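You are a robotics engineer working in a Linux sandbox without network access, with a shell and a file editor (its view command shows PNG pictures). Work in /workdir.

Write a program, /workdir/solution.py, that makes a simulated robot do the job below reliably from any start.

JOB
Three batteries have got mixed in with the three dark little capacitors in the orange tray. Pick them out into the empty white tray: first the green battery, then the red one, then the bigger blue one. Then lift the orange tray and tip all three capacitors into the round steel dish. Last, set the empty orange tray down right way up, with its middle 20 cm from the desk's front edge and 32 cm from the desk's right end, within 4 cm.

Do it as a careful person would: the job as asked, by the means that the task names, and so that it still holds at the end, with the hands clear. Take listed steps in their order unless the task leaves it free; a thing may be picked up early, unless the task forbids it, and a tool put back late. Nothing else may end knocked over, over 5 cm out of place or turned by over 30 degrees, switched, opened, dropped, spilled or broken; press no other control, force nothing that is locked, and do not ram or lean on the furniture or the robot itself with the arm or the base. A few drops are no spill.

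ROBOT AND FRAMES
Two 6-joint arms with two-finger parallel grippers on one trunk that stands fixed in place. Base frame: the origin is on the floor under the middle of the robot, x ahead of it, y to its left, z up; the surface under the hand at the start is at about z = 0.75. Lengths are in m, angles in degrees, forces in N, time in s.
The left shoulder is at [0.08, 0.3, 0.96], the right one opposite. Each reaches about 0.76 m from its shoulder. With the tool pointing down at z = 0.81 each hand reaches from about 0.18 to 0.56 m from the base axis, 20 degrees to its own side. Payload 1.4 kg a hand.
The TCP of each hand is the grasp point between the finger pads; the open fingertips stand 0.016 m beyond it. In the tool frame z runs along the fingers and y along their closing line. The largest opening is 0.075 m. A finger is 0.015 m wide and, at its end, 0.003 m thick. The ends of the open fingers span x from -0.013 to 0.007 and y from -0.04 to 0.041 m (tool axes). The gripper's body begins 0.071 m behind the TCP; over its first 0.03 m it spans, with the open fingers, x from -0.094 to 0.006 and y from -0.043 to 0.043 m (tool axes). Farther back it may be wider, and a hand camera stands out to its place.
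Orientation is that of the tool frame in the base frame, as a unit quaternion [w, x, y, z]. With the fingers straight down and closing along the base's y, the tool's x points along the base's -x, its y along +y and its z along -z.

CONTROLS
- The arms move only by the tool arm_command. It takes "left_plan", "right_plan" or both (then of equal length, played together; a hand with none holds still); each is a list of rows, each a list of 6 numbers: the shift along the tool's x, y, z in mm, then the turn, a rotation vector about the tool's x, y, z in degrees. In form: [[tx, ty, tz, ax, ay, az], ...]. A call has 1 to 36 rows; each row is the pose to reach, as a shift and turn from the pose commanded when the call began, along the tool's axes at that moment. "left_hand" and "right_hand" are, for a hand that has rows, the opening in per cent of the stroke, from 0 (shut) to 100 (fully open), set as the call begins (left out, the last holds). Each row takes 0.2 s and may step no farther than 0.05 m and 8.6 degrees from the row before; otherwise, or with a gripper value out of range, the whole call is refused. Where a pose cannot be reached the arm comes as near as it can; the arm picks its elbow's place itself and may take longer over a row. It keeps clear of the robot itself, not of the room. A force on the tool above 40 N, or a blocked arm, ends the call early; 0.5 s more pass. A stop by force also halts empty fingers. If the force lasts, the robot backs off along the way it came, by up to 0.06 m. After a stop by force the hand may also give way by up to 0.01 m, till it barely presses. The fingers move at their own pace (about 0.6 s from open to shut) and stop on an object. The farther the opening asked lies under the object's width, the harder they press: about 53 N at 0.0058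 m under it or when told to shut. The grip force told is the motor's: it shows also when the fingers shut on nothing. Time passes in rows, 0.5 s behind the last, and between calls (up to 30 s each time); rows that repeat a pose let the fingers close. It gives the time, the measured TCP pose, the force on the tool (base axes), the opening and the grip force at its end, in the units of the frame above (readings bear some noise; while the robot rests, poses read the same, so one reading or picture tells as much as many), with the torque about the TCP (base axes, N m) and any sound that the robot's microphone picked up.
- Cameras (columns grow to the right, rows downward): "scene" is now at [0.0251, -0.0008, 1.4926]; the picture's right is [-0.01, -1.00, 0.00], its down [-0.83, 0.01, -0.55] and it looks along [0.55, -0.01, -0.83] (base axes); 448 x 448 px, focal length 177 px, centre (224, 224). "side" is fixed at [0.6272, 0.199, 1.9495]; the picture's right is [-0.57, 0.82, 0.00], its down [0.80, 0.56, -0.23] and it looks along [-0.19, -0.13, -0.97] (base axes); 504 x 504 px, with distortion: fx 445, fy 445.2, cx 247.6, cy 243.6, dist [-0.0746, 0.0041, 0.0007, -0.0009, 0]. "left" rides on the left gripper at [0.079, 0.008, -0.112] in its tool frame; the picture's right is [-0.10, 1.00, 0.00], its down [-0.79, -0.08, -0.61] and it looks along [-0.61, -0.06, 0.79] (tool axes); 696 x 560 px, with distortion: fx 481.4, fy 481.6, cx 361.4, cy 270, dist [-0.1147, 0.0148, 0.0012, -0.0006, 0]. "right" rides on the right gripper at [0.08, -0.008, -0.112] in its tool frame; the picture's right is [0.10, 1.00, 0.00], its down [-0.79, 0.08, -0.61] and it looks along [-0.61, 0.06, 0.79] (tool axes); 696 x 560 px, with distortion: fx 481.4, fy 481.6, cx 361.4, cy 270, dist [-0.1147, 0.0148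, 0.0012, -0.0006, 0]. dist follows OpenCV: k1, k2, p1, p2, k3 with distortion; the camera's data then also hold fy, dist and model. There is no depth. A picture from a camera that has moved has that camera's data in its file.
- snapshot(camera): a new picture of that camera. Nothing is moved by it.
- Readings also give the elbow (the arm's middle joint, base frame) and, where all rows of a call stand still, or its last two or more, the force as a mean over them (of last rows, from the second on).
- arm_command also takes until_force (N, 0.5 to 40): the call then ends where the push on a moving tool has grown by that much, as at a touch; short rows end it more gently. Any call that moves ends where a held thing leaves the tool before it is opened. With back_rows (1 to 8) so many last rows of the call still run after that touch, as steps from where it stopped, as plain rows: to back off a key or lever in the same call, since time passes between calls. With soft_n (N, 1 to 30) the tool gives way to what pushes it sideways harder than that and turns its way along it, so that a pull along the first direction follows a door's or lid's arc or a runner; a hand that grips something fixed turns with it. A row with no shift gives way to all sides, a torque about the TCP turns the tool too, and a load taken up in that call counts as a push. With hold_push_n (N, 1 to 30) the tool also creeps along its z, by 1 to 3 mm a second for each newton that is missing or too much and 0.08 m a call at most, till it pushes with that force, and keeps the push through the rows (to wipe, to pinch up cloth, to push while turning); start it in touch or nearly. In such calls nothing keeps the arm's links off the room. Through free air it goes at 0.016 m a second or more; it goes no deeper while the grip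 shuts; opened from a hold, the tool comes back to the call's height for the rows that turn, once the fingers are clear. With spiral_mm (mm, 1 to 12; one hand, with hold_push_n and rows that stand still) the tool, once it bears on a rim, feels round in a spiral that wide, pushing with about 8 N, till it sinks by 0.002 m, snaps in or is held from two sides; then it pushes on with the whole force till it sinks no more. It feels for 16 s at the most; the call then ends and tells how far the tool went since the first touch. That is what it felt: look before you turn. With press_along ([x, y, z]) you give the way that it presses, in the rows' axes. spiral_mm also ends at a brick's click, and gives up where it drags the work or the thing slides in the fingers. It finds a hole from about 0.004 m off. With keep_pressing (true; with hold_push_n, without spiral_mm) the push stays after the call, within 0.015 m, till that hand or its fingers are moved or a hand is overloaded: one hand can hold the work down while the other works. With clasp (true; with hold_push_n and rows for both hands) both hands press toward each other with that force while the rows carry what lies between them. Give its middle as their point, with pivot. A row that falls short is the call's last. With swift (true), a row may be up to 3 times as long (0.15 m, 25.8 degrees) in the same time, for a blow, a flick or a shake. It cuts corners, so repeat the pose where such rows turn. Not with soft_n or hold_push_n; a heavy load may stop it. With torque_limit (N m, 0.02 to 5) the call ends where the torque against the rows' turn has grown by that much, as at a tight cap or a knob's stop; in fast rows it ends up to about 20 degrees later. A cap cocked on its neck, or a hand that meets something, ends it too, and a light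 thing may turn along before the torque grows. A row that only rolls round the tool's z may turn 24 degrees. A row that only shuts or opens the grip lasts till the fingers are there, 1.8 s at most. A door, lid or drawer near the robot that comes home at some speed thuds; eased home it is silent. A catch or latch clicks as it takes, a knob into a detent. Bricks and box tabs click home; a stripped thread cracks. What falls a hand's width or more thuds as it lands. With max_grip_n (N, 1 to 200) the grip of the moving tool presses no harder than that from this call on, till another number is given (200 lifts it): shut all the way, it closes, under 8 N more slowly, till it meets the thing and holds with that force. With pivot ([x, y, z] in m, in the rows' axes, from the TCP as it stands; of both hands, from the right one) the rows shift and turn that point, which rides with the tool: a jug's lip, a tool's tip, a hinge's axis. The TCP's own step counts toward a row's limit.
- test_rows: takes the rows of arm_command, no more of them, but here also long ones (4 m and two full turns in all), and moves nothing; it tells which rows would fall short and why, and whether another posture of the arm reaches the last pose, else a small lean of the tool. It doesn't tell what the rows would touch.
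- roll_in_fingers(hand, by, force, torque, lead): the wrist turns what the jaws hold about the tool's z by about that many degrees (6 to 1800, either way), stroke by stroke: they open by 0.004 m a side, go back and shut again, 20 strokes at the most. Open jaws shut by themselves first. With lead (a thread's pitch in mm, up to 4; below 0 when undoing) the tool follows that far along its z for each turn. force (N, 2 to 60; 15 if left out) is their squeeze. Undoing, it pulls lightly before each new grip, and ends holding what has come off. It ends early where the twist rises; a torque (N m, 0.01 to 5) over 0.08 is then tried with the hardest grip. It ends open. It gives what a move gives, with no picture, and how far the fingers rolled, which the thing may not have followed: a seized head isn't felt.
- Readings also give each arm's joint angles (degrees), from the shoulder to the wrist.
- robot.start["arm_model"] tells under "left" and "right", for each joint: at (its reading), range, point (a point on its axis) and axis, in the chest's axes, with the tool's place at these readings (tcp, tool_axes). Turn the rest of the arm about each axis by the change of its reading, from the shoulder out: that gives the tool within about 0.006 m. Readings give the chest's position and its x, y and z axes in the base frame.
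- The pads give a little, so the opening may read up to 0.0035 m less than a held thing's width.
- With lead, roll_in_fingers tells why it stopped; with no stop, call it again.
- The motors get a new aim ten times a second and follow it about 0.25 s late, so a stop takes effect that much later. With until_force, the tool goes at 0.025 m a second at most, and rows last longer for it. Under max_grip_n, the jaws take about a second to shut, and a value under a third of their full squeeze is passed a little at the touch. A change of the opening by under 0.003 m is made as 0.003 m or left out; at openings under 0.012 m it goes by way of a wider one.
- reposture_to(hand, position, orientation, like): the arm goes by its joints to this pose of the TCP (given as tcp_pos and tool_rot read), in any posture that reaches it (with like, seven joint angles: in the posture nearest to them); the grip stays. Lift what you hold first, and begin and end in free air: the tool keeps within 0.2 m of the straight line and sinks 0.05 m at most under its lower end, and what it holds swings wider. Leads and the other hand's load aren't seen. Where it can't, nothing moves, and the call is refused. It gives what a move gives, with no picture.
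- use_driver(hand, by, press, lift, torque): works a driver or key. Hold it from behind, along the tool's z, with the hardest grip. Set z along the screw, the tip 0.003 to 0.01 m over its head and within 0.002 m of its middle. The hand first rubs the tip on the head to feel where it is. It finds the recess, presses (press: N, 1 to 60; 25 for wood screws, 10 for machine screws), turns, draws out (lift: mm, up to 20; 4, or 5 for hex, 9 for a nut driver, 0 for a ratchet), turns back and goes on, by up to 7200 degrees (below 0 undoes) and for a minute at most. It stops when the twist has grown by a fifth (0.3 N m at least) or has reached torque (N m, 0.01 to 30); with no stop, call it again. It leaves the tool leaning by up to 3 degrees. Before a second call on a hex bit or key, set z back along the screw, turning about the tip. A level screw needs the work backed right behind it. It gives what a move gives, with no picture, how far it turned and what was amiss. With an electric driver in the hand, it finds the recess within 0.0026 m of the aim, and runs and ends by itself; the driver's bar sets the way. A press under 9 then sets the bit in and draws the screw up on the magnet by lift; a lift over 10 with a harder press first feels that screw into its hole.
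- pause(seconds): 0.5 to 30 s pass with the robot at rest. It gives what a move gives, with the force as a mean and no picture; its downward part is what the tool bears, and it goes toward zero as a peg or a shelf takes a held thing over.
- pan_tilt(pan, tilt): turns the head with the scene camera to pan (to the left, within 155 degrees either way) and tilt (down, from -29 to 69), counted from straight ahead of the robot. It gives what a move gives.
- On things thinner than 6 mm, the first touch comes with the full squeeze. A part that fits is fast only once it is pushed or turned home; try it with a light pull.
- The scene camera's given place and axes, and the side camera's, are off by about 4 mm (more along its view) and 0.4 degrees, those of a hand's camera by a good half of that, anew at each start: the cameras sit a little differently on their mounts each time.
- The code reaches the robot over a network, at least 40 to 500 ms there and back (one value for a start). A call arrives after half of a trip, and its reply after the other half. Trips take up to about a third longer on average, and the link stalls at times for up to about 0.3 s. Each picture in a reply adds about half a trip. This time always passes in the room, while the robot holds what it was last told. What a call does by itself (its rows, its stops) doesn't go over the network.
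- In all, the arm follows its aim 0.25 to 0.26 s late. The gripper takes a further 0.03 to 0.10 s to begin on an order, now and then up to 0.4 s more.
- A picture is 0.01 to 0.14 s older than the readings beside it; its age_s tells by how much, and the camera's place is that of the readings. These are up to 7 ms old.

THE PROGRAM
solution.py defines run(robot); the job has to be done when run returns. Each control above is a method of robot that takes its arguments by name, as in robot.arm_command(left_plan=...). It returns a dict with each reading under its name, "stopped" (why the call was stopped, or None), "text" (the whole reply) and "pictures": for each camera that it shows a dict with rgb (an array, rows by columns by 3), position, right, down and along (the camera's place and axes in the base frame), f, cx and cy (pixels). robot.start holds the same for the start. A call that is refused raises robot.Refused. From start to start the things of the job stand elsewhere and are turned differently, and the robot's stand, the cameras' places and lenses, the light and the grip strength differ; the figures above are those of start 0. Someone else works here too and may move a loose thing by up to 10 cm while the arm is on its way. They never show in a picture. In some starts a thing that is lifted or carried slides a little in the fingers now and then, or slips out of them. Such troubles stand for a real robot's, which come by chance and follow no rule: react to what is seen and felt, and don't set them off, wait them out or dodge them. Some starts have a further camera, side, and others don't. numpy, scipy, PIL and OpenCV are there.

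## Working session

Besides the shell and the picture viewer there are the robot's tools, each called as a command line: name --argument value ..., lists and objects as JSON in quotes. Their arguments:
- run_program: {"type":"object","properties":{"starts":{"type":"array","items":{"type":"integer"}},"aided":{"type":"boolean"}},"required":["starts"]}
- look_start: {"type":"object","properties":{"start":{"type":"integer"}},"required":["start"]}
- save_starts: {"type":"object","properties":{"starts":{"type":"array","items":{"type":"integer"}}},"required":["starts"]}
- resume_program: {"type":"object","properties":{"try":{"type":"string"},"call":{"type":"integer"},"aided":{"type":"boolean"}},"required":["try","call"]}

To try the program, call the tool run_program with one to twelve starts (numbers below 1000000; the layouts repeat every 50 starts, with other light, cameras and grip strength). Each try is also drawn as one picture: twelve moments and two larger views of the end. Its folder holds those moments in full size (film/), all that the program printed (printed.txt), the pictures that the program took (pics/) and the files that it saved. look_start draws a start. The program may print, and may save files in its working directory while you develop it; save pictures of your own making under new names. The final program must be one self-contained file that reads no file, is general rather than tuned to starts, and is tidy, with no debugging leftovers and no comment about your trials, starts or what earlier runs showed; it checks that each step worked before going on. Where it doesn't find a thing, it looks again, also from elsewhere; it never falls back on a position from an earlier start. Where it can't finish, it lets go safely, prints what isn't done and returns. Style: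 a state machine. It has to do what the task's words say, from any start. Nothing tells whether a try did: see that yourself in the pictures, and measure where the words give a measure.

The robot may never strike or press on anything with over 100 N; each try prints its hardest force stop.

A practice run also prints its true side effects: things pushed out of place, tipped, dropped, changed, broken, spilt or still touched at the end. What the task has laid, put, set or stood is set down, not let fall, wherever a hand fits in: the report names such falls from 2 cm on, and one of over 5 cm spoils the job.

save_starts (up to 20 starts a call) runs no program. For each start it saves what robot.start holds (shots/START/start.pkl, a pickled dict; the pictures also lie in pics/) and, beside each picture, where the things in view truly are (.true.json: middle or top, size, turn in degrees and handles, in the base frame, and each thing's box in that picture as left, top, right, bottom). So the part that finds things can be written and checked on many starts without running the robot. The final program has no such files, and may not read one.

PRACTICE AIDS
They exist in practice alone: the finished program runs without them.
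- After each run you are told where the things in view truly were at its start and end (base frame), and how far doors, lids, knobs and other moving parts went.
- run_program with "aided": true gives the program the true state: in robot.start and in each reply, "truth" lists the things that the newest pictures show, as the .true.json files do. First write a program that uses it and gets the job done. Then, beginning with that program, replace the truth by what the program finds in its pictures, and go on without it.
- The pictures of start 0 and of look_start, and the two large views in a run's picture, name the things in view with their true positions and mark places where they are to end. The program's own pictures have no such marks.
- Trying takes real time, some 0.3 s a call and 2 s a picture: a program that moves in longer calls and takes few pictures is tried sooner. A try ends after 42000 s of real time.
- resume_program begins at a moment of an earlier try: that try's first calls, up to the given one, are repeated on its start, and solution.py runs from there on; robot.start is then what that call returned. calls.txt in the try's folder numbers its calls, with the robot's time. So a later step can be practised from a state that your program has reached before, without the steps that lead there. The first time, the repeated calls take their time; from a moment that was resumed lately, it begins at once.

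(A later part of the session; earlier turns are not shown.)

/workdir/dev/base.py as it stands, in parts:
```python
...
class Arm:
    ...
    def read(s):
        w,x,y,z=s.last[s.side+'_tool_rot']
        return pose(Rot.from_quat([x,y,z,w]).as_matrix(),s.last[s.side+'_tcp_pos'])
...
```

```bash
cd /workdir && md5sum solution.py && sed -n '/^POUR_ANGLES/,/^POUR_YAWS/p' solution.py && python3 - <<'E'
import ast,re
s=open('solution.py').read(); t=ast.parse(s)
names=[n.name for n in ast.walk(t) if isinstance(n,(ast.FunctionDef,ast.ClassDef))]+[x.id for n in t.body if isinstance(n,ast.Assign) for y in n.targets for x in ast.walk(y) if isinstance(x,ast.Name)]
print('unused',[n for n in set(names) if len(re.findall(r'\b'+n+r'\b',s))<2])
print(re.findall(r'dbg\w*|open\(|truth',s))
E
```

```text
e2f2795cfc342a854fd2085ec03f30cd  solution.py
POUR_ANGLES = np.array((70, 78, 90, 100, 108, 115, 120, 125))
LIP_HEIGHTS = np.array((25, -4, -6, -6, -2, 4, 8, 11)) / 1000  # of the lowest corner over the dish's rim
SURE_ANGLES = 6  # so many of them have to be reached
SLANTS = (30, 20)
POUR_YAWS = np.arange(0, 360, 7.5)
unused ['run']
[]
```

run_program --starts '[110,111,112,113,114,115,116,117,118,133,134,135]'

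```text
start 110: the program ran to its end; ended at 226 s after 129 calls; force stops 0; side effects: none; picture: runs/032_start110/film.png
truly, at the start (base frame, m): small battery middle [0.505, 0.19, 0.759], turned 0.0 degrees; battery tray middle [0.512, 0.426, 0.758], turned -148.0 degrees; small battery middle [0.505, 0.15, 0.759], turned 0.0 degrees; aa battery middle [0.505, 0.11, 0.761], turned 0.0 degrees; capacitor tray middle [0.52, 0.15, 0.76], turned -90.0 degrees; steel parts dish middle [0.459, -0.035, 0.771], turned 10.0 degrees; capacitor middle [0.555, 0.199, 0.759], turned -90.0 degrees; capacitor middle [0.555, 0.114, 0.76], turned -90.0 degrees; bare desk strip top [0.48, 0.02, 0.75], turned -90.0 degrees; power resistor middle [0.686, -0.358, 0.758], turned -84.0 degrees; glass fuse middle [0.692, -0.252, 0.757], turned -98.0 degrees; power resistor middle [0.73, -0.36, 0.758], turned -89.0 degrees; blown fuse middle [0.732, -0.254, 0.757], turned -88.0 degrees; parts tray middle [0.735, -0.32, 0.758], turned -92.0 degrees; precision screwdriver middle [0.723, -0.471, 0.756], turned -6.0 degrees; case screw middle [0.702, 0.108, 0.756], turned 50.0 degrees
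truly, at the end (base frame, m): small battery middle [0.504, 0.46, 0.759], turned 1.0 degrees; battery tray middle [0.512, 0.426, 0.758], turned -148.0 degrees; small battery middle [0.505, 0.428, 0.759], turned 1.0 degrees; aa battery middle [0.5, 0.401, 0.761], turned 1.0 degrees; capacitor tray middle [0.56, -0.232, 0.76], turned -90.0 degrees; steel parts dish middle [0.459, -0.035, 0.771], turned 10.0 degrees; capacitor middle [0.476, -0.004, 0.769], turned 13.0 degrees; capacitor middle [0.448, -0.013, 0.768], turned -68.0 degrees; capacitor middle [0.432, -0.013, 0.77], turned -127.0 degrees; bare desk strip top [0.48, 0.02, 0.75], turned -90.0 degrees
truly, parts that move: computer power button slides from 0 (shut) to 2 (open) mm: -0 at the start, -0 to -0 on the way, -0 at the end
The job is done.

start 111: the program ran to its end; ended at 221 s after 130 calls; force stops 0; side effects: none; picture: runs/032_start111/film.png
truly, at the start (base frame, m): small battery middle [0.505, 0.19, 0.759], turned 0.0 degrees; battery tray middle [0.503, 0.352, 0.758], turned 112.0 degrees; small battery middle [0.505, 0.15, 0.759], turned 0.0 degrees; aa battery middle [0.505, 0.11, 0.761], turned 0.0 degrees; capacitor tray middle [0.52, 0.15, 0.76], turned -90.0 degrees; steel parts dish middle [0.444, -0.041, 0.771], turned -87.0 degrees; capacitor middle [0.555, 0.199, 0.759], turned -90.0 degrees; capacitor middle [0.555, 0.114, 0.76], turned -90.0 degrees; bare desk strip top [0.48, 0.02, 0.75], turned -90.0 degrees; power resistor middle [0.686, -0.358, 0.758], turned -84.0 degrees; glass fuse middle [0.692, -0.252, 0.757], turned -98.0 degrees; power resistor middle [0.73, -0.36, 0.758], turned -89.0 degrees; blown fuse middle [0.732, -0.254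, 0.757], turned -88.0 degrees; parts tray middle [0.735, -0.32, 0.758], turned -92.0 degrees; precision screwdriver middle [0.723, -0.471, 0.756], turned -6.0 degrees; precision screwdriver middle [0.733, -0.504, 0.756], turned 3.0 degrees
truly, at the end (base frame, m): small battery middle [0.502, 0.385, 0.759], turned 3.0 degrees; battery tray middle [0.503, 0.352, 0.758], turned 112.0 degrees; small battery middle [0.495, 0.352, 0.759], turned 4.0 degrees; aa battery middle [0.496, 0.32, 0.761], turned 4.0 degrees; capacitor tray middle [0.55, -0.227, 0.76], turned -89.0 degrees; steel parts dish middle [0.444, -0.041, 0.771], turned -87.0 degrees; capacitor middle [0.481, -0.033, 0.769], turned -154.0 degrees; capacitor middle [0.416, 0.032, 0.754], turned -171.0 degrees; capacitor middle [0.422, -0.029, 0.77], turned -112.0 degrees; bare desk strip top [0.48, 0.02, 0.75], turned -90.0 degrees
The job is done.

start 112: the program ran to its end; ended at 284 s after 142 calls; force stops 0; side effects: none; picture: runs/032_start112/film.png
truly, at the start (base frame, m): small battery middle [0.455, 0.24, 0.759], turned 0.0 degrees; battery tray middle [0.452, 0.475, 0.758], turned 83.0 degrees; small battery middle [0.455, 0.2, 0.759], turned 0.0 degrees; aa battery middle [0.455, 0.16, 0.761], turned 0.0 degrees; capacitor tray middle [0.47, 0.2, 0.76], turned -90.0 degrees; steel parts dish middle [0.418, 0.018, 0.771], turned -171.0 degrees; capacitor middle [0.505, 0.249, 0.759], turned -90.0 degrees; capacitor middle [0.505, 0.164, 0.76], turned -90.0 degrees; bare desk strip top [0.43, 0.07, 0.75], turned -90.0 degrees; power resistor middle [0.636, -0.308, 0.758], turned -84.0 degrees; glass fuse middle [0.642, -0.202, 0.757], turned -98.0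 degrees; precision screwdriver middle [0.673, -0.421, 0.756], turned -6.0 degrees; power resistor middle [0.68, -0.31, 0.758], turned -89.0 degrees; parts tray middle [0.685, -0.27, 0.758], turned -92.0 degrees; blown fuse middle [0.682, -0.204, 0.757], turned -88.0 degrees; precision screwdriver middle [0.683, -0.454, 0.756], turned 3.0 degrees
truly, at the end (base frame, m): small battery middle [0.444, 0.499, 0.759], turned 1.0 degrees; battery tray middle [0.452, 0.475, 0.758], turned 83.0 degrees; small battery middle [0.446, 0.466, 0.759], turned 2.0 degrees; aa battery middle [0.441, 0.443, 0.761], turned 1.0 degrees; capacitor tray middle [0.512, -0.18, 0.76], turned -91.0 degrees; steel parts dish middle [0.418, 0.018, 0.771], turned -171.0 degrees; capacitor middle [0.435, 0.016, 0.769], turned 165.0 degrees; capacitor middle [0.428, 0.042, 0.768], turned -70.0 degrees; capacitor middle [0.402, -0.002, 0.77], turned -71.0 degrees; bare desk strip top [0.43, 0.07, 0.75], turned -90.0 degrees; plastic jug middle [0.534, 0.737, 0.818], turned -10.0 degrees; computer power button middle [0.605, 0.597, 1.121], slid to -0.0 (shut 0.0, open 0.002)
truly, parts that move: computer power button slides from 0 (shut) to 2 (open) mm: -0 at the start, -0 to -0 on the way, -0 at the end
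Trouble: the left arm was stopped in row 4 (left hand): the held thing left the tool; the commanded pose is now the measured one
The job is done.

start 113: the program ran to its end; ended at 207 s after 133 calls; force stops 0; side effects: none; picture: runs/032_start113/film.png
truly, at the start (base frame, m): small battery middle [0.505, 0.24, 0.759], turned 0.0 degrees; battery tray middle [0.525, 0.427, 0.758], turned -174.0 degrees; small battery middle [0.505, 0.2, 0.759], turned 0.0 degrees; aa battery middle [0.505, 0.16, 0.761], turned 0.0 degrees; capacitor tray middle [0.52, 0.2, 0.76], turned -90.0 degrees; steel parts dish middle [0.522, 0.0, 0.771], turned -88.0 degrees; capacitor middle [0.555, 0.249, 0.759], turned -90.0 degrees; capacitor middle [0.558, 0.209, 0.758], turned -90.0 degrees; capacitor middle [0.555, 0.164, 0.76], turned -90.0 degrees; bare desk strip top [0.48, 0.07, 0.75], turned -90.0 degrees; power resistor middle [0.686, -0.308, 0.758], turned -84.0 degrees; glass fuse middle [0.692, -0.202, 0.757], turned -98.0 degrees; precision screwdriver middle [0.723, -0.421, 0.756], turned -6.0 degrees; power resistor middle [0.73, -0.31, 0.758], turned -89.0 degrees; parts tray middle [0.735, -0.27, 0.758], turned -92.0 degrees; blown fuse middle [0.732, -0.204, 0.757], turned -88.0 degrees
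truly, at the end (base frame, m): small battery middle [0.52, 0.459, 0.759], turned 1.0 degrees; battery tray middle [0.525, 0.427, 0.758], turned -174.0 degrees; small battery middle [0.523, 0.428, 0.759], turned 0.0 degrees; aa battery middle [0.516, 0.392, 0.761], turned 1.0 degrees; capacitor tray middle [0.573, -0.185, 0.768], turned -153.0 degrees; steel parts dish middle [0.522, 0.0, 0.771], turned -88.0 degrees; capacitor middle [0.54, 0.003, 0.769], turned 149.0 degrees; capacitor middle [0.487, -0.016, 0.768], turned -113.0 degrees; capacitor middle [0.511, 0.009, 0.77], turned -44.0 degrees; bare desk strip top [0.48, 0.07, 0.75], turned -90.0 degrees
truly, parts that move: computer power button slides from 0 (shut) to 2 (open) mm: -0 at the start, -0 to -0 on the way, -0 at the end
The job is done.

start 114: the program ran to its end; ended at 212 s after 127 calls; force stops 0; side effects: none; picture: runs/032_start114/film.png
truly, at the start (base frame, m): small battery middle [0.505, 0.19, 0.759], turned 0.0 degrees; battery tray middle [0.511, 0.413, 0.758], turned -57.0 degrees; small battery middle [0.505, 0.15, 0.759], turned 0.0 degrees; aa battery middle [0.505, 0.11, 0.761], turned 0.0 degrees; capacitor tray middle [0.52, 0.15, 0.76], turned -90.0 degrees; steel parts dish middle [0.438, -0.043, 0.771], turned 96.0 degrees; capacitor middle [0.555, 0.199, 0.759], turned -90.0 degrees; capacitor middle [0.555, 0.114, 0.76], turned -90.0 degrees; bare desk strip top [0.48, 0.02, 0.75], turned -90.0 degrees; power resistor middle [0.686, -0.358, 0.758], turned -84.0 degrees; glass fuse middle [0.692, -0.252, 0.757], turned -98.0 degrees; power resistor middle [0.73, -0.36, 0.758], turned -89.0 degrees; blown fuse middle [0.732, -0.254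, 0.757], turned -88.0 degrees; parts tray middle [0.735, -0.32, 0.758], turned -92.0 degrees; precision screwdriver middle [0.723, -0.471, 0.756], turned -6.0 degrees; precision screwdriver middle [0.733, -0.504, 0.756], turned 3.0 degrees
truly, at the end (base frame, m): small battery middle [0.512, 0.444, 0.759], turned 2.0 degrees; battery tray middle [0.511, 0.413, 0.758], turned -57.0 degrees; small battery middle [0.507, 0.411, 0.759], turned 1.0 degrees; aa battery middle [0.505, 0.381, 0.761], turned 2.0 degrees; capacitor tray middle [0.559, -0.229, 0.76], turned -90.0 degrees; steel parts dish middle [0.438, -0.043, 0.771], turned 96.0 degrees; capacitor middle [0.416, -0.037, 0.769], turned 51.0 degrees; capacitor middle [0.478, -0.036, 0.768], turned -63.0 degrees; capacitor middle [0.44, -0.03, 0.77], turned -85.0 degrees; bare desk strip top [0.48, 0.02, 0.75], turned -90.0 degrees
The job is done.

start 115: the program ran to its end; ended at 210 s after 130 calls; force stops 0; side effects: none; picture: runs/032_start115/film.png
truly, at the start (base frame, m): small battery middle [0.455, 0.19, 0.759], turned 0.0 degrees; battery tray middle [0.457, 0.392, 0.758], turned 155.0 degrees; small battery middle [0.455, 0.15, 0.759], turned 0.0 degrees; aa battery middle [0.455, 0.11, 0.761], turned 0.0 degrees; capacitor tray middle [0.47, 0.15, 0.76], turned -90.0 degrees; steel parts dish middle [0.47, -0.037, 0.771], turned -165.0 degrees; capacitor middle [0.505, 0.199, 0.759], turned -90.0 degrees; capacitor middle [0.508, 0.159, 0.758], turned -90.0 degrees; capacitor middle [0.505, 0.114, 0.76], turned -90.0 degrees; bare desk strip top [0.43, 0.02, 0.75], turned -90.0 degrees; power resistor middle [0.636, -0.358, 0.758], turned -84.0 degrees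; glass fuse middle [0.642, -0.252, 0.757], turned -98.0 degrees; blown fuse middle [0.682, -0.254, 0.757], turned -88.0 degrees; power resistor middle [0.68, -0.36, 0.758], turned -89.0 degrees; parts tray middle [0.685, -0.32, 0.758], turned -92.0 degrees; precision screwdriver middle [0.673, -0.471, 0.756], turned -6.0 degrees
truly, at the end (base frame, m): small battery middle [0.453, 0.424, 0.759], turned 0.0 degrees; battery tray middle [0.457, 0.392, 0.758], turned 155.0 degrees; small battery middle [0.45, 0.39, 0.759], turned 0.0 degrees; aa battery middle [0.451, 0.355, 0.761], turned 0.0 degrees; capacitor tray middle [0.509, -0.226, 0.76], turned -94.0 degrees; steel parts dish middle [0.47, -0.037, 0.771], turned -165.0 degrees; capacitor middle [0.422, -0.047, 0.769], turned -95.0 degrees; capacitor middle [0.511, -0.027, 0.768], turned 143.0 degrees; capacitor middle [0.429, -0.037, 0.77], turned -11.0 degrees; bare desk strip top [0.43, 0.02, 0.75], turned -90.0 degrees; plastic jug middle [0.534, 0.687, 0.818], turned -10.0 degrees; computer power button middle [0.605, 0.547, 1.121], slid to -0.0 (shut 0.0, open 0.002)
truly, parts that move: computer power button slides from 0 (shut) to 2 (open) mm: -0 at the start, -0 to -0 on the way, -0 at the end
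The job is done.

start 116: the program ran to its end; ended at 233 s after 132 calls; force stops 0; side effects: none; picture: runs/032_start116/film.png
truly, at the start (base frame, m): small battery middle [0.505, 0.19, 0.759], turned 0.0 degrees; battery tray middle [0.503, 0.348, 0.758], turned 121.0 degrees; small battery middle [0.505, 0.15, 0.759], turned 0.0 degrees; aa battery middle [0.505, 0.11, 0.761], turned 0.0 degrees; capacitor tray middle [0.52, 0.15, 0.76], turned -90.0 degrees; steel parts dish middle [0.466, -0.028, 0.771], turned -83.0 degrees; capacitor middle [0.555, 0.199, 0.759], turned -90.0 degrees; capacitor middle [0.555, 0.114, 0.76], turned -90.0 degrees; bare desk strip top [0.48, 0.02, 0.75], turned -90.0 degrees; power resistor middle [0.686, -0.358, 0.758], turned -84.0 degrees; glass fuse middle [0.692, -0.252, 0.757], turned -98.0 degrees; power resistor middle [0.73, -0.36, 0.758], turned -89.0 degrees; blown fuse middle [0.732, -0.254, 0.757], turned -88.0 degrees; parts tray middle [0.735, -0.32, 0.758], turned -92.0 degrees; precision screwdriver middle [0.723, -0.471, 0.756], turned -6.0 degrees; case screw middle [0.702, 0.108, 0.756], turned 50.0 degrees
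truly, at the end (base frame, m): small battery middle [0.508, 0.384, 0.759], turned 1.0 degrees; battery tray middle [0.503, 0.348, 0.758], turned 121.0 degrees; small battery middle [0.495, 0.347, 0.759], turned 1.0 degrees; aa battery middle [0.493, 0.319, 0.761], turned -179.0 degrees; capacitor tray middle [0.545, -0.229, 0.76], turned -89.0 degrees; steel parts dish middle [0.466, -0.028, 0.771], turned -83.0 degrees; capacitor middle [0.626, 0.253, 0.755], turned -89.0 degrees; capacitor middle [0.61, 0.223, 0.754], turned -135.0 degrees; capacitor middle [0.588, 0.16, 0.756], turned -99.0 degrees; bare desk strip top [0.48, 0.02, 0.75], turned -90.0 degrees
Not done: putting the spilt capacitor in the orange tray

start 117: the program ran to its end; ended at 239 s after 128 calls; force stops 0; side effects: none; picture: runs/032_start117/film.png
truly, at the start (base frame, m): small battery middle [0.455, 0.19, 0.759], turned 0.0 degrees; battery tray middle [0.47, 0.343, 0.758], turned 174.0 degrees; small battery middle [0.455, 0.15, 0.759], turned 0.0 degrees; aa battery middle [0.455, 0.11, 0.761], turned 0.0 degrees; capacitor tray middle [0.47, 0.15, 0.76], turned -90.0 degrees; steel parts dish middle [0.42, -0.041, 0.771], turned 22.0 degrees; capacitor middle [0.505, 0.199, 0.759], turned -90.0 degrees; capacitor middle [0.508, 0.159, 0.758], turned -90.0 degrees; capacitor middle [0.505, 0.114, 0.76], turned -90.0 degrees; bare desk strip top [0.43, 0.02, 0.75], turned -90.0 degrees; power resistor middle [0.636, -0.358, 0.758], turned -84.0 degrees; glass fuse middle [0.642, -0.252, 0.757], turned -98.0 degrees; power resistor middle [0.68, -0.36, 0.758], turned -89.0 degrees; blown fuse middle [0.682, -0.254, 0.757], turned -88.0 degrees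; parts tray middle [0.685, -0.32, 0.758], turned -92.0 degrees; precision screwdriver middle [0.673, -0.471, 0.756], turned -6.0 degrees
truly, at the end (base frame, m): small battery middle [0.469, 0.382, 0.759], turned 2.0 degrees; battery tray middle [0.472, 0.343, 0.758], turned 174.0 degrees; small battery middle [0.471, 0.345, 0.759], turned 0.0 degrees; aa battery middle [0.46, 0.31, 0.761], turned 179.0 degrees; capacitor tray middle [0.498, -0.226, 0.76], turned -91.0 degrees; steel parts dish middle [0.42, -0.041, 0.771], turned 22.0 degrees; capacitor middle [0.449, -0.042, 0.769], turned 23.0 degrees; capacitor middle [0.424, 0.006, 0.768], turned -155.0 degrees; capacitor middle [0.367, -0.031, 0.77], turned 74.0 degrees; bare desk strip top [0.43, 0.02, 0.75], turned -90.0 degrees; plastic jug middle [0.534, 0.687, 0.818], turned -10.0 degrees
The job is done.

start 118: the program ran to its end; ended at 232 s after 136 calls; force stops 0; side effects: none; picture: runs/032_start118/film.png
truly, at the start (base frame, m): small battery middle [0.555, 0.19, 0.759], turned 0.0 degrees; battery tray middle [0.552, 0.404, 0.758], turned 61.0 degrees; small battery middle [0.555, 0.15, 0.759], turned 0.0 degrees; aa battery middle [0.555, 0.11, 0.761], turned 0.0 degrees; capacitor tray middle [0.57, 0.15, 0.76], turned -90.0 degrees; steel parts dish middle [0.558, -0.024, 0.771], turned -177.0 degrees; capacitor middle [0.605, 0.199, 0.759], turned -90.0 degrees; capacitor middle [0.605, 0.114, 0.76], turned -90.0 degrees; bare desk strip top [0.53, 0.02, 0.75], turned -90.0 degrees; power resistor middle [0.736, -0.358, 0.758], turned -84.0 degrees; glass fuse middle [0.742, -0.252, 0.757], turned -98.0 degrees; power resistor middle [0.78,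 -0.36, 0.758], turned -89.0 degrees; blown fuse middle [0.782, -0.254, 0.757], turned -88.0 degrees; parts tray middle [0.785, -0.32, 0.758], turned -92.0 degrees; precision screwdriver middle [0.773, -0.471, 0.756], turned -6.0 degrees; case screw middle [0.752, 0.108, 0.756], turned 50.0 degrees
truly, at the end (base frame, m): small battery middle [0.549, 0.437, 0.759], turned -2.0 degrees; battery tray middle [0.552, 0.404, 0.758], turned 61.0 degrees; small battery middle [0.541, 0.402, 0.759], turned -2.0 degrees; aa battery middle [0.55, 0.367, 0.761], turned -2.0 degrees; capacitor tray middle [0.613, -0.225, 0.76], turned -90.0 degrees; steel parts dish middle [0.558, -0.024, 0.771], turned -177.0 degrees; capacitor middle [0.575, 0.013, 0.769], turned -84.0 degrees; capacitor middle [0.564, -0.035, 0.768], turned -90.0 degrees; capacitor middle [0.547, -0.026, 0.77], turned 81.0 degrees; bare desk strip top [0.53, 0.02, 0.75], turned -90.0 degrees
The job is done.

start 133: the program ran to its end; ended at 234 s after 147 calls; force stops 0; side effects: none; picture: runs/032_start133/film.png
truly, at the start (base frame, m): small battery middle [0.505, 0.24, 0.759], turned 0.0 degrees; battery tray middle [0.508, 0.39, 0.758], turned 177.0 degrees; small battery middle [0.505, 0.2, 0.759], turned 0.0 degrees; aa battery middle [0.505, 0.16, 0.761], turned 0.0 degrees; capacitor tray middle [0.52, 0.2, 0.76], turned -90.0 degrees; steel parts dish middle [0.481, 0.013, 0.771], turned -18.0 degrees; capacitor middle [0.555, 0.249, 0.759], turned -90.0 degrees; capacitor middle [0.558, 0.209, 0.758], turned -90.0 degrees; capacitor middle [0.555, 0.164, 0.76], turned -90.0 degrees; bare desk strip top [0.48, 0.07, 0.75], turned -90.0 degrees; power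 resistor middle [0.686, -0.308, 0.758], turned -84.0 degrees; glass fuse middle [0.692, -0.202, 0.757], turned -98.0 degrees; precision screwdriver middle [0.723, -0.421, 0.756], turned -6.0 degrees; power resistor middle [0.73, -0.31, 0.758], turned -89.0 degrees; parts tray middle [0.735, -0.27, 0.758], turned -92.0 degrees; blown fuse middle [0.732, -0.204, 0.757], turned -88.0 degrees
truly, at the end (base frame, m): small battery middle [0.501, 0.429, 0.759], turned 2.0 degrees; battery tray middle [0.508, 0.39, 0.758], turned 177.0 degrees; small battery middle [0.503, 0.394, 0.759], turned 2.0 degrees; aa battery middle [0.495, 0.358, 0.761], turned 2.0 degrees; capacitor tray middle [0.544, -0.179, 0.76], turned -90.0 degrees; steel parts dish middle [0.481, 0.013, 0.771], turned -18.0 degrees; capacitor middle [0.499, 0.048, 0.769], turned -140.0 degrees; capacitor middle [0.449, -0.012, 0.768], turned 30.0 degrees; capacitor middle [0.474, 0.013, 0.786], turned 11.0 degrees; bare desk strip top [0.48, 0.07, 0.75], turned -90.0 degrees
Trouble: the right arm was stopped in row 5 (right hand): the held thing left the tool; the commanded pose is now the measured one
The job is done.

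start 134: the program ran to its end; ended at 220 s after 153 calls; force stops 0; side effects: none; picture: runs/032_start134/film.png
truly, at the start (base frame, m): small battery middle [0.505, 0.14, 0.759], turned 0.0 degrees; battery tray middle [0.523, 0.386, 0.758], turned -81.0 degrees; small battery middle [0.505, 0.1, 0.759], turned 0.0 degrees; aa battery middle [0.505, 0.06, 0.761], turned 0.0 degrees; capacitor tray middle [0.52, 0.1, 0.76], turned -90.0 degrees; steel parts dish middle [0.522, -0.098, 0.771], turned 90.0 degrees; capacitor middle [0.555, 0.149, 0.759], turned -90.0 degrees; capacitor middle [0.558, 0.109, 0.758], turned -90.0 degrees; capacitor middle [0.555, 0.064, 0.76], turned -90.0 degrees; bare desk strip top [0.48, -0.03, 0.75], turned -90.0 degrees; power resistor middle [0.686, -0.408, 0.758], turned -84.0 degrees; parts tray middle [0.735, -0.37, 0.758], turned -92.0 degrees; power resistor middle [0.73, -0.41, 0.758], turned -89.0 degrees; precision screwdriver middle [0.723, -0.521, 0.756], turned -6.0 degrees; computer power button middle [0.655, 0.497, 1.121], slid to -0.0 (shut 0.0, open 0.002); plastic jug middle [0.584, 0.637, 0.818], turned -10.0 degrees
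truly, at the end (base frame, m): small battery middle [0.519, 0.424, 0.759], turned 0.0 degrees; battery tray middle [0.524, 0.386, 0.758], turned -81.0 degrees; small battery middle [0.52, 0.389, 0.759], turned -1.0 degrees; aa battery middle [0.515, 0.355, 0.761], turned 179.0 degrees; capacitor tray middle [0.502, 0.14, 0.76], turned -90.0 degrees; steel parts dish middle [0.522, -0.098, 0.771], turned 90.0 degrees; capacitor middle [0.535, -0.052, 0.769], turned -153.0 degrees; capacitor middle [0.511, -0.125, 0.768], turned -171.0 degrees; capacitor middle [0.547, -0.065, 0.77], turned -112.0 degrees; bare desk strip top [0.48, -0.03, 0.75], turned -90.0 degrees; plastic jug middle [0.584, 0.637, 0.818], turned -10.0 degrees
truly, parts that move: computer power button slides from 0 (shut) to 2 (open) mm: -0 at the start, -0 to -0 on the way, -0 at the end
Trouble: the orange tray is not seen in the hand
Trouble: the orange tray is not seen in the hand
Trouble: the orange tray is not seen in the hand
Trouble: the orange tray is not seen in the hand
Trouble: the orange tray is not seen in the hand
Trouble: the orange tray is not seen in the hand
Trouble: the orange tray is not seen in the hand
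Trouble: the orange tray is not seen in the hand
Trouble: the orange tray is not seen in the hand
Trouble: the orange tray is not seen in the hand
Trouble: the orange tray is not seen in the hand
Trouble: the orange tray is not seen in the hand
Not done: setting the orange tray down at its place

start 135: the program ran to its end; ended at 238 s after 144 calls; force stops 0; side effects: none; picture: runs/032_start135/film.png
truly, at the start (base frame, m): small battery middle [0.555, 0.14, 0.759], turned 0.0 degrees; battery tray middle [0.552, 0.339, 0.758], turned -133.0 degrees; small battery middle [0.555, 0.1, 0.759], turned 0.0 degrees; aa battery middle [0.555, 0.06, 0.761], turned 0.0 degrees; capacitor tray middle [0.57, 0.1, 0.76], turned -90.0 degrees; steel parts dish middle [0.548, -0.081, 0.771], turned 7.0 degrees; capacitor middle [0.605, 0.149, 0.759], turned -90.0 degrees; capacitor middle [0.605, 0.064, 0.76], turned -90.0 degrees; bare desk strip top [0.53, -0.03, 0.75], turned -90.0 degrees; power resistor middle [0.736, -0.408, 0.758], turned -84.0 degrees; parts tray middle [0.785, -0.37, 0.758], turned -92.0 degrees; power resistor middle [0.78, -0.41, 0.758], turned -89.0 degrees; plastic jug middle [0.634, 0.637, 0.818], turned -10.0 degrees; precision screwdriver middle [0.773, -0.521, 0.756], turned -6.0 degrees
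truly, at the end (base frame, m): small battery middle [0.545, 0.373, 0.759], turned -2.0 degrees; battery tray middle [0.552, 0.339, 0.758], turned -133.0 degrees; small battery middle [0.545, 0.338, 0.759], turned -2.0 degrees; aa battery middle [0.546, 0.307, 0.761], turned -2.0 degrees; capacitor tray middle [0.607, -0.291, 0.76], turned -91.0 degrees; steel parts dish middle [0.548, -0.081, 0.771], turned 7.0 degrees; capacitor middle [0.51, -0.054, 0.769], turned 56.0 degrees; capacitor middle [0.549, -0.128, 0.768], turned 146.0 degrees; capacitor middle [0.513, -0.07, 0.77], turned -3.0 degrees; bare desk strip top [0.53, -0.03, 0.75], turned -90.0 degrees
Trouble: the left arm was stopped in row 5 (left hand): the held thing left the tool; the commanded pose is now the measured one
The job is done.
```

```bash
cd /workdir/runs; for s in 116 134 113 111; do echo $s $(ls 032_start$s/pics/*.png | xargs -n1 basename | sed 's/.png//' | awk -F_ '$1>85' | tr '\n' ' '); done; ls 032_start116/film
```

```text
116 086_left 089_left 091_left 094_left 104_left 105_scene 108_scene 115_left 123_left 125_left 128_scene 130_left 134_right 136_right 144_right 146_right 154_right 158_left 160_scene
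134 087_left 089_left 092_left 094_left 105_left 106_scene 109_scene 116_left 124_left 126_left 129_scene 131_right 133_right 147_right 149_right 151_right 154_right 156_right 158_right 160_right 162_right 164_right 166_right 168_right 170_right 173_right
113 086_left 088_left 091_left 093_left 104_left 105_scene 108_scene 115_left 123_left 125_left 128_scene 130_right 132_right 147_right 149_right 157_right 160_scene 161_scene
111 088_left 091_left 093_left 096_left 106_left 107_scene 110_scene 117_left 125_left 127_left 130_scene 132_right 135_right 142_right 145_right 154_right 157_scene 158_scene
00_0s.png
01_12s.png
02_29s.png
03_47s.png
04_67s.png
05_83s.png
06_112s.png
07_132s.png
08_155s.png
09_174s.png
10_209s.png
11_233s.png
```

View /workdir/runs/032_start116/film.png

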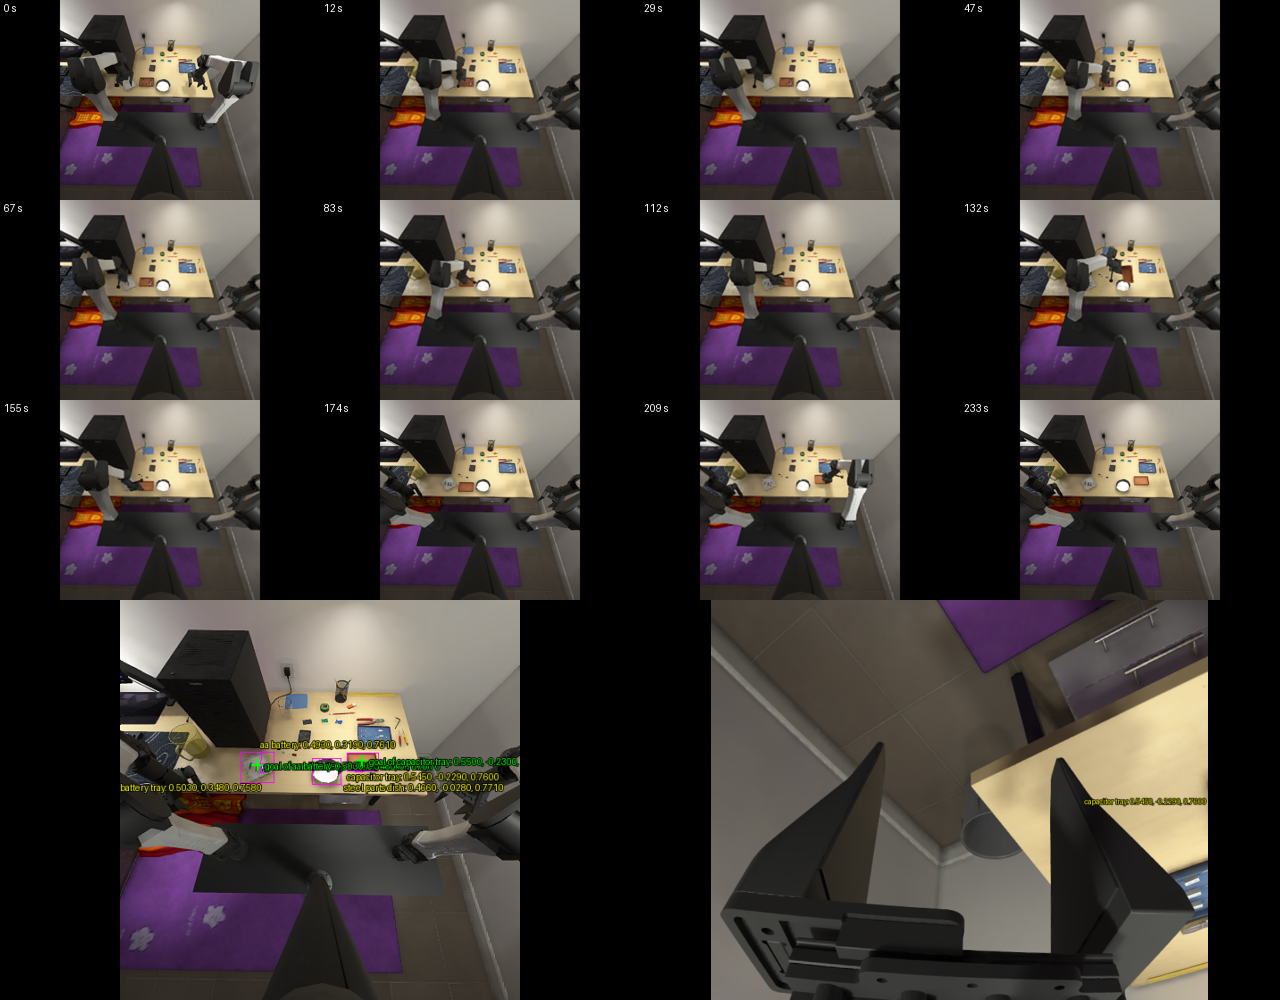

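```bash
cd /workdir && ls && ls runs | tail -30 && wc -l src/* && md5sum solution.py && cat build.sh
```

```text
build.sh
dev
pics
runs
shots
solution.py
src
src_v1
src_v2
start0
025_start126
025_start127
025_start128
025_start129
025_start130
025_start131
025_start132
026_start22
026_start36
027_start22
027_start36
028_start22
029_start22
029_start40
030_start22
030_start40
031_start30
031_start40
032_start110
032_start111
032_start112
032_start113
032_start114
032_start115
032_start116
032_start117
032_start118
032_start133
032_start134
032_start135
  166 src/p1_geometry.py
  297 src/p2_vision.py
  251 src/p3_things.py
  156 src/p4_kin.py
  209 src/p5_plan.py
  152 src/p6_arm.py
  448 src/p7_job.py
 1679 total
e2f2795cfc342a854fd2085ec03f30cd  solution.py
#!/bin/bash
# ./build.sh clean | debug [extra files]
cd /workdir
mode=$1; shift
if [ "$mode" = clean ]; then cat src/p*.py | grep -v '#D$' > solution.py
else cat src/p*.py dev/debug.py "$@" > solution.py; fi
python3 -c "import ast;ast.parse(open('solution.py').read())" && wc -l solution.py
```

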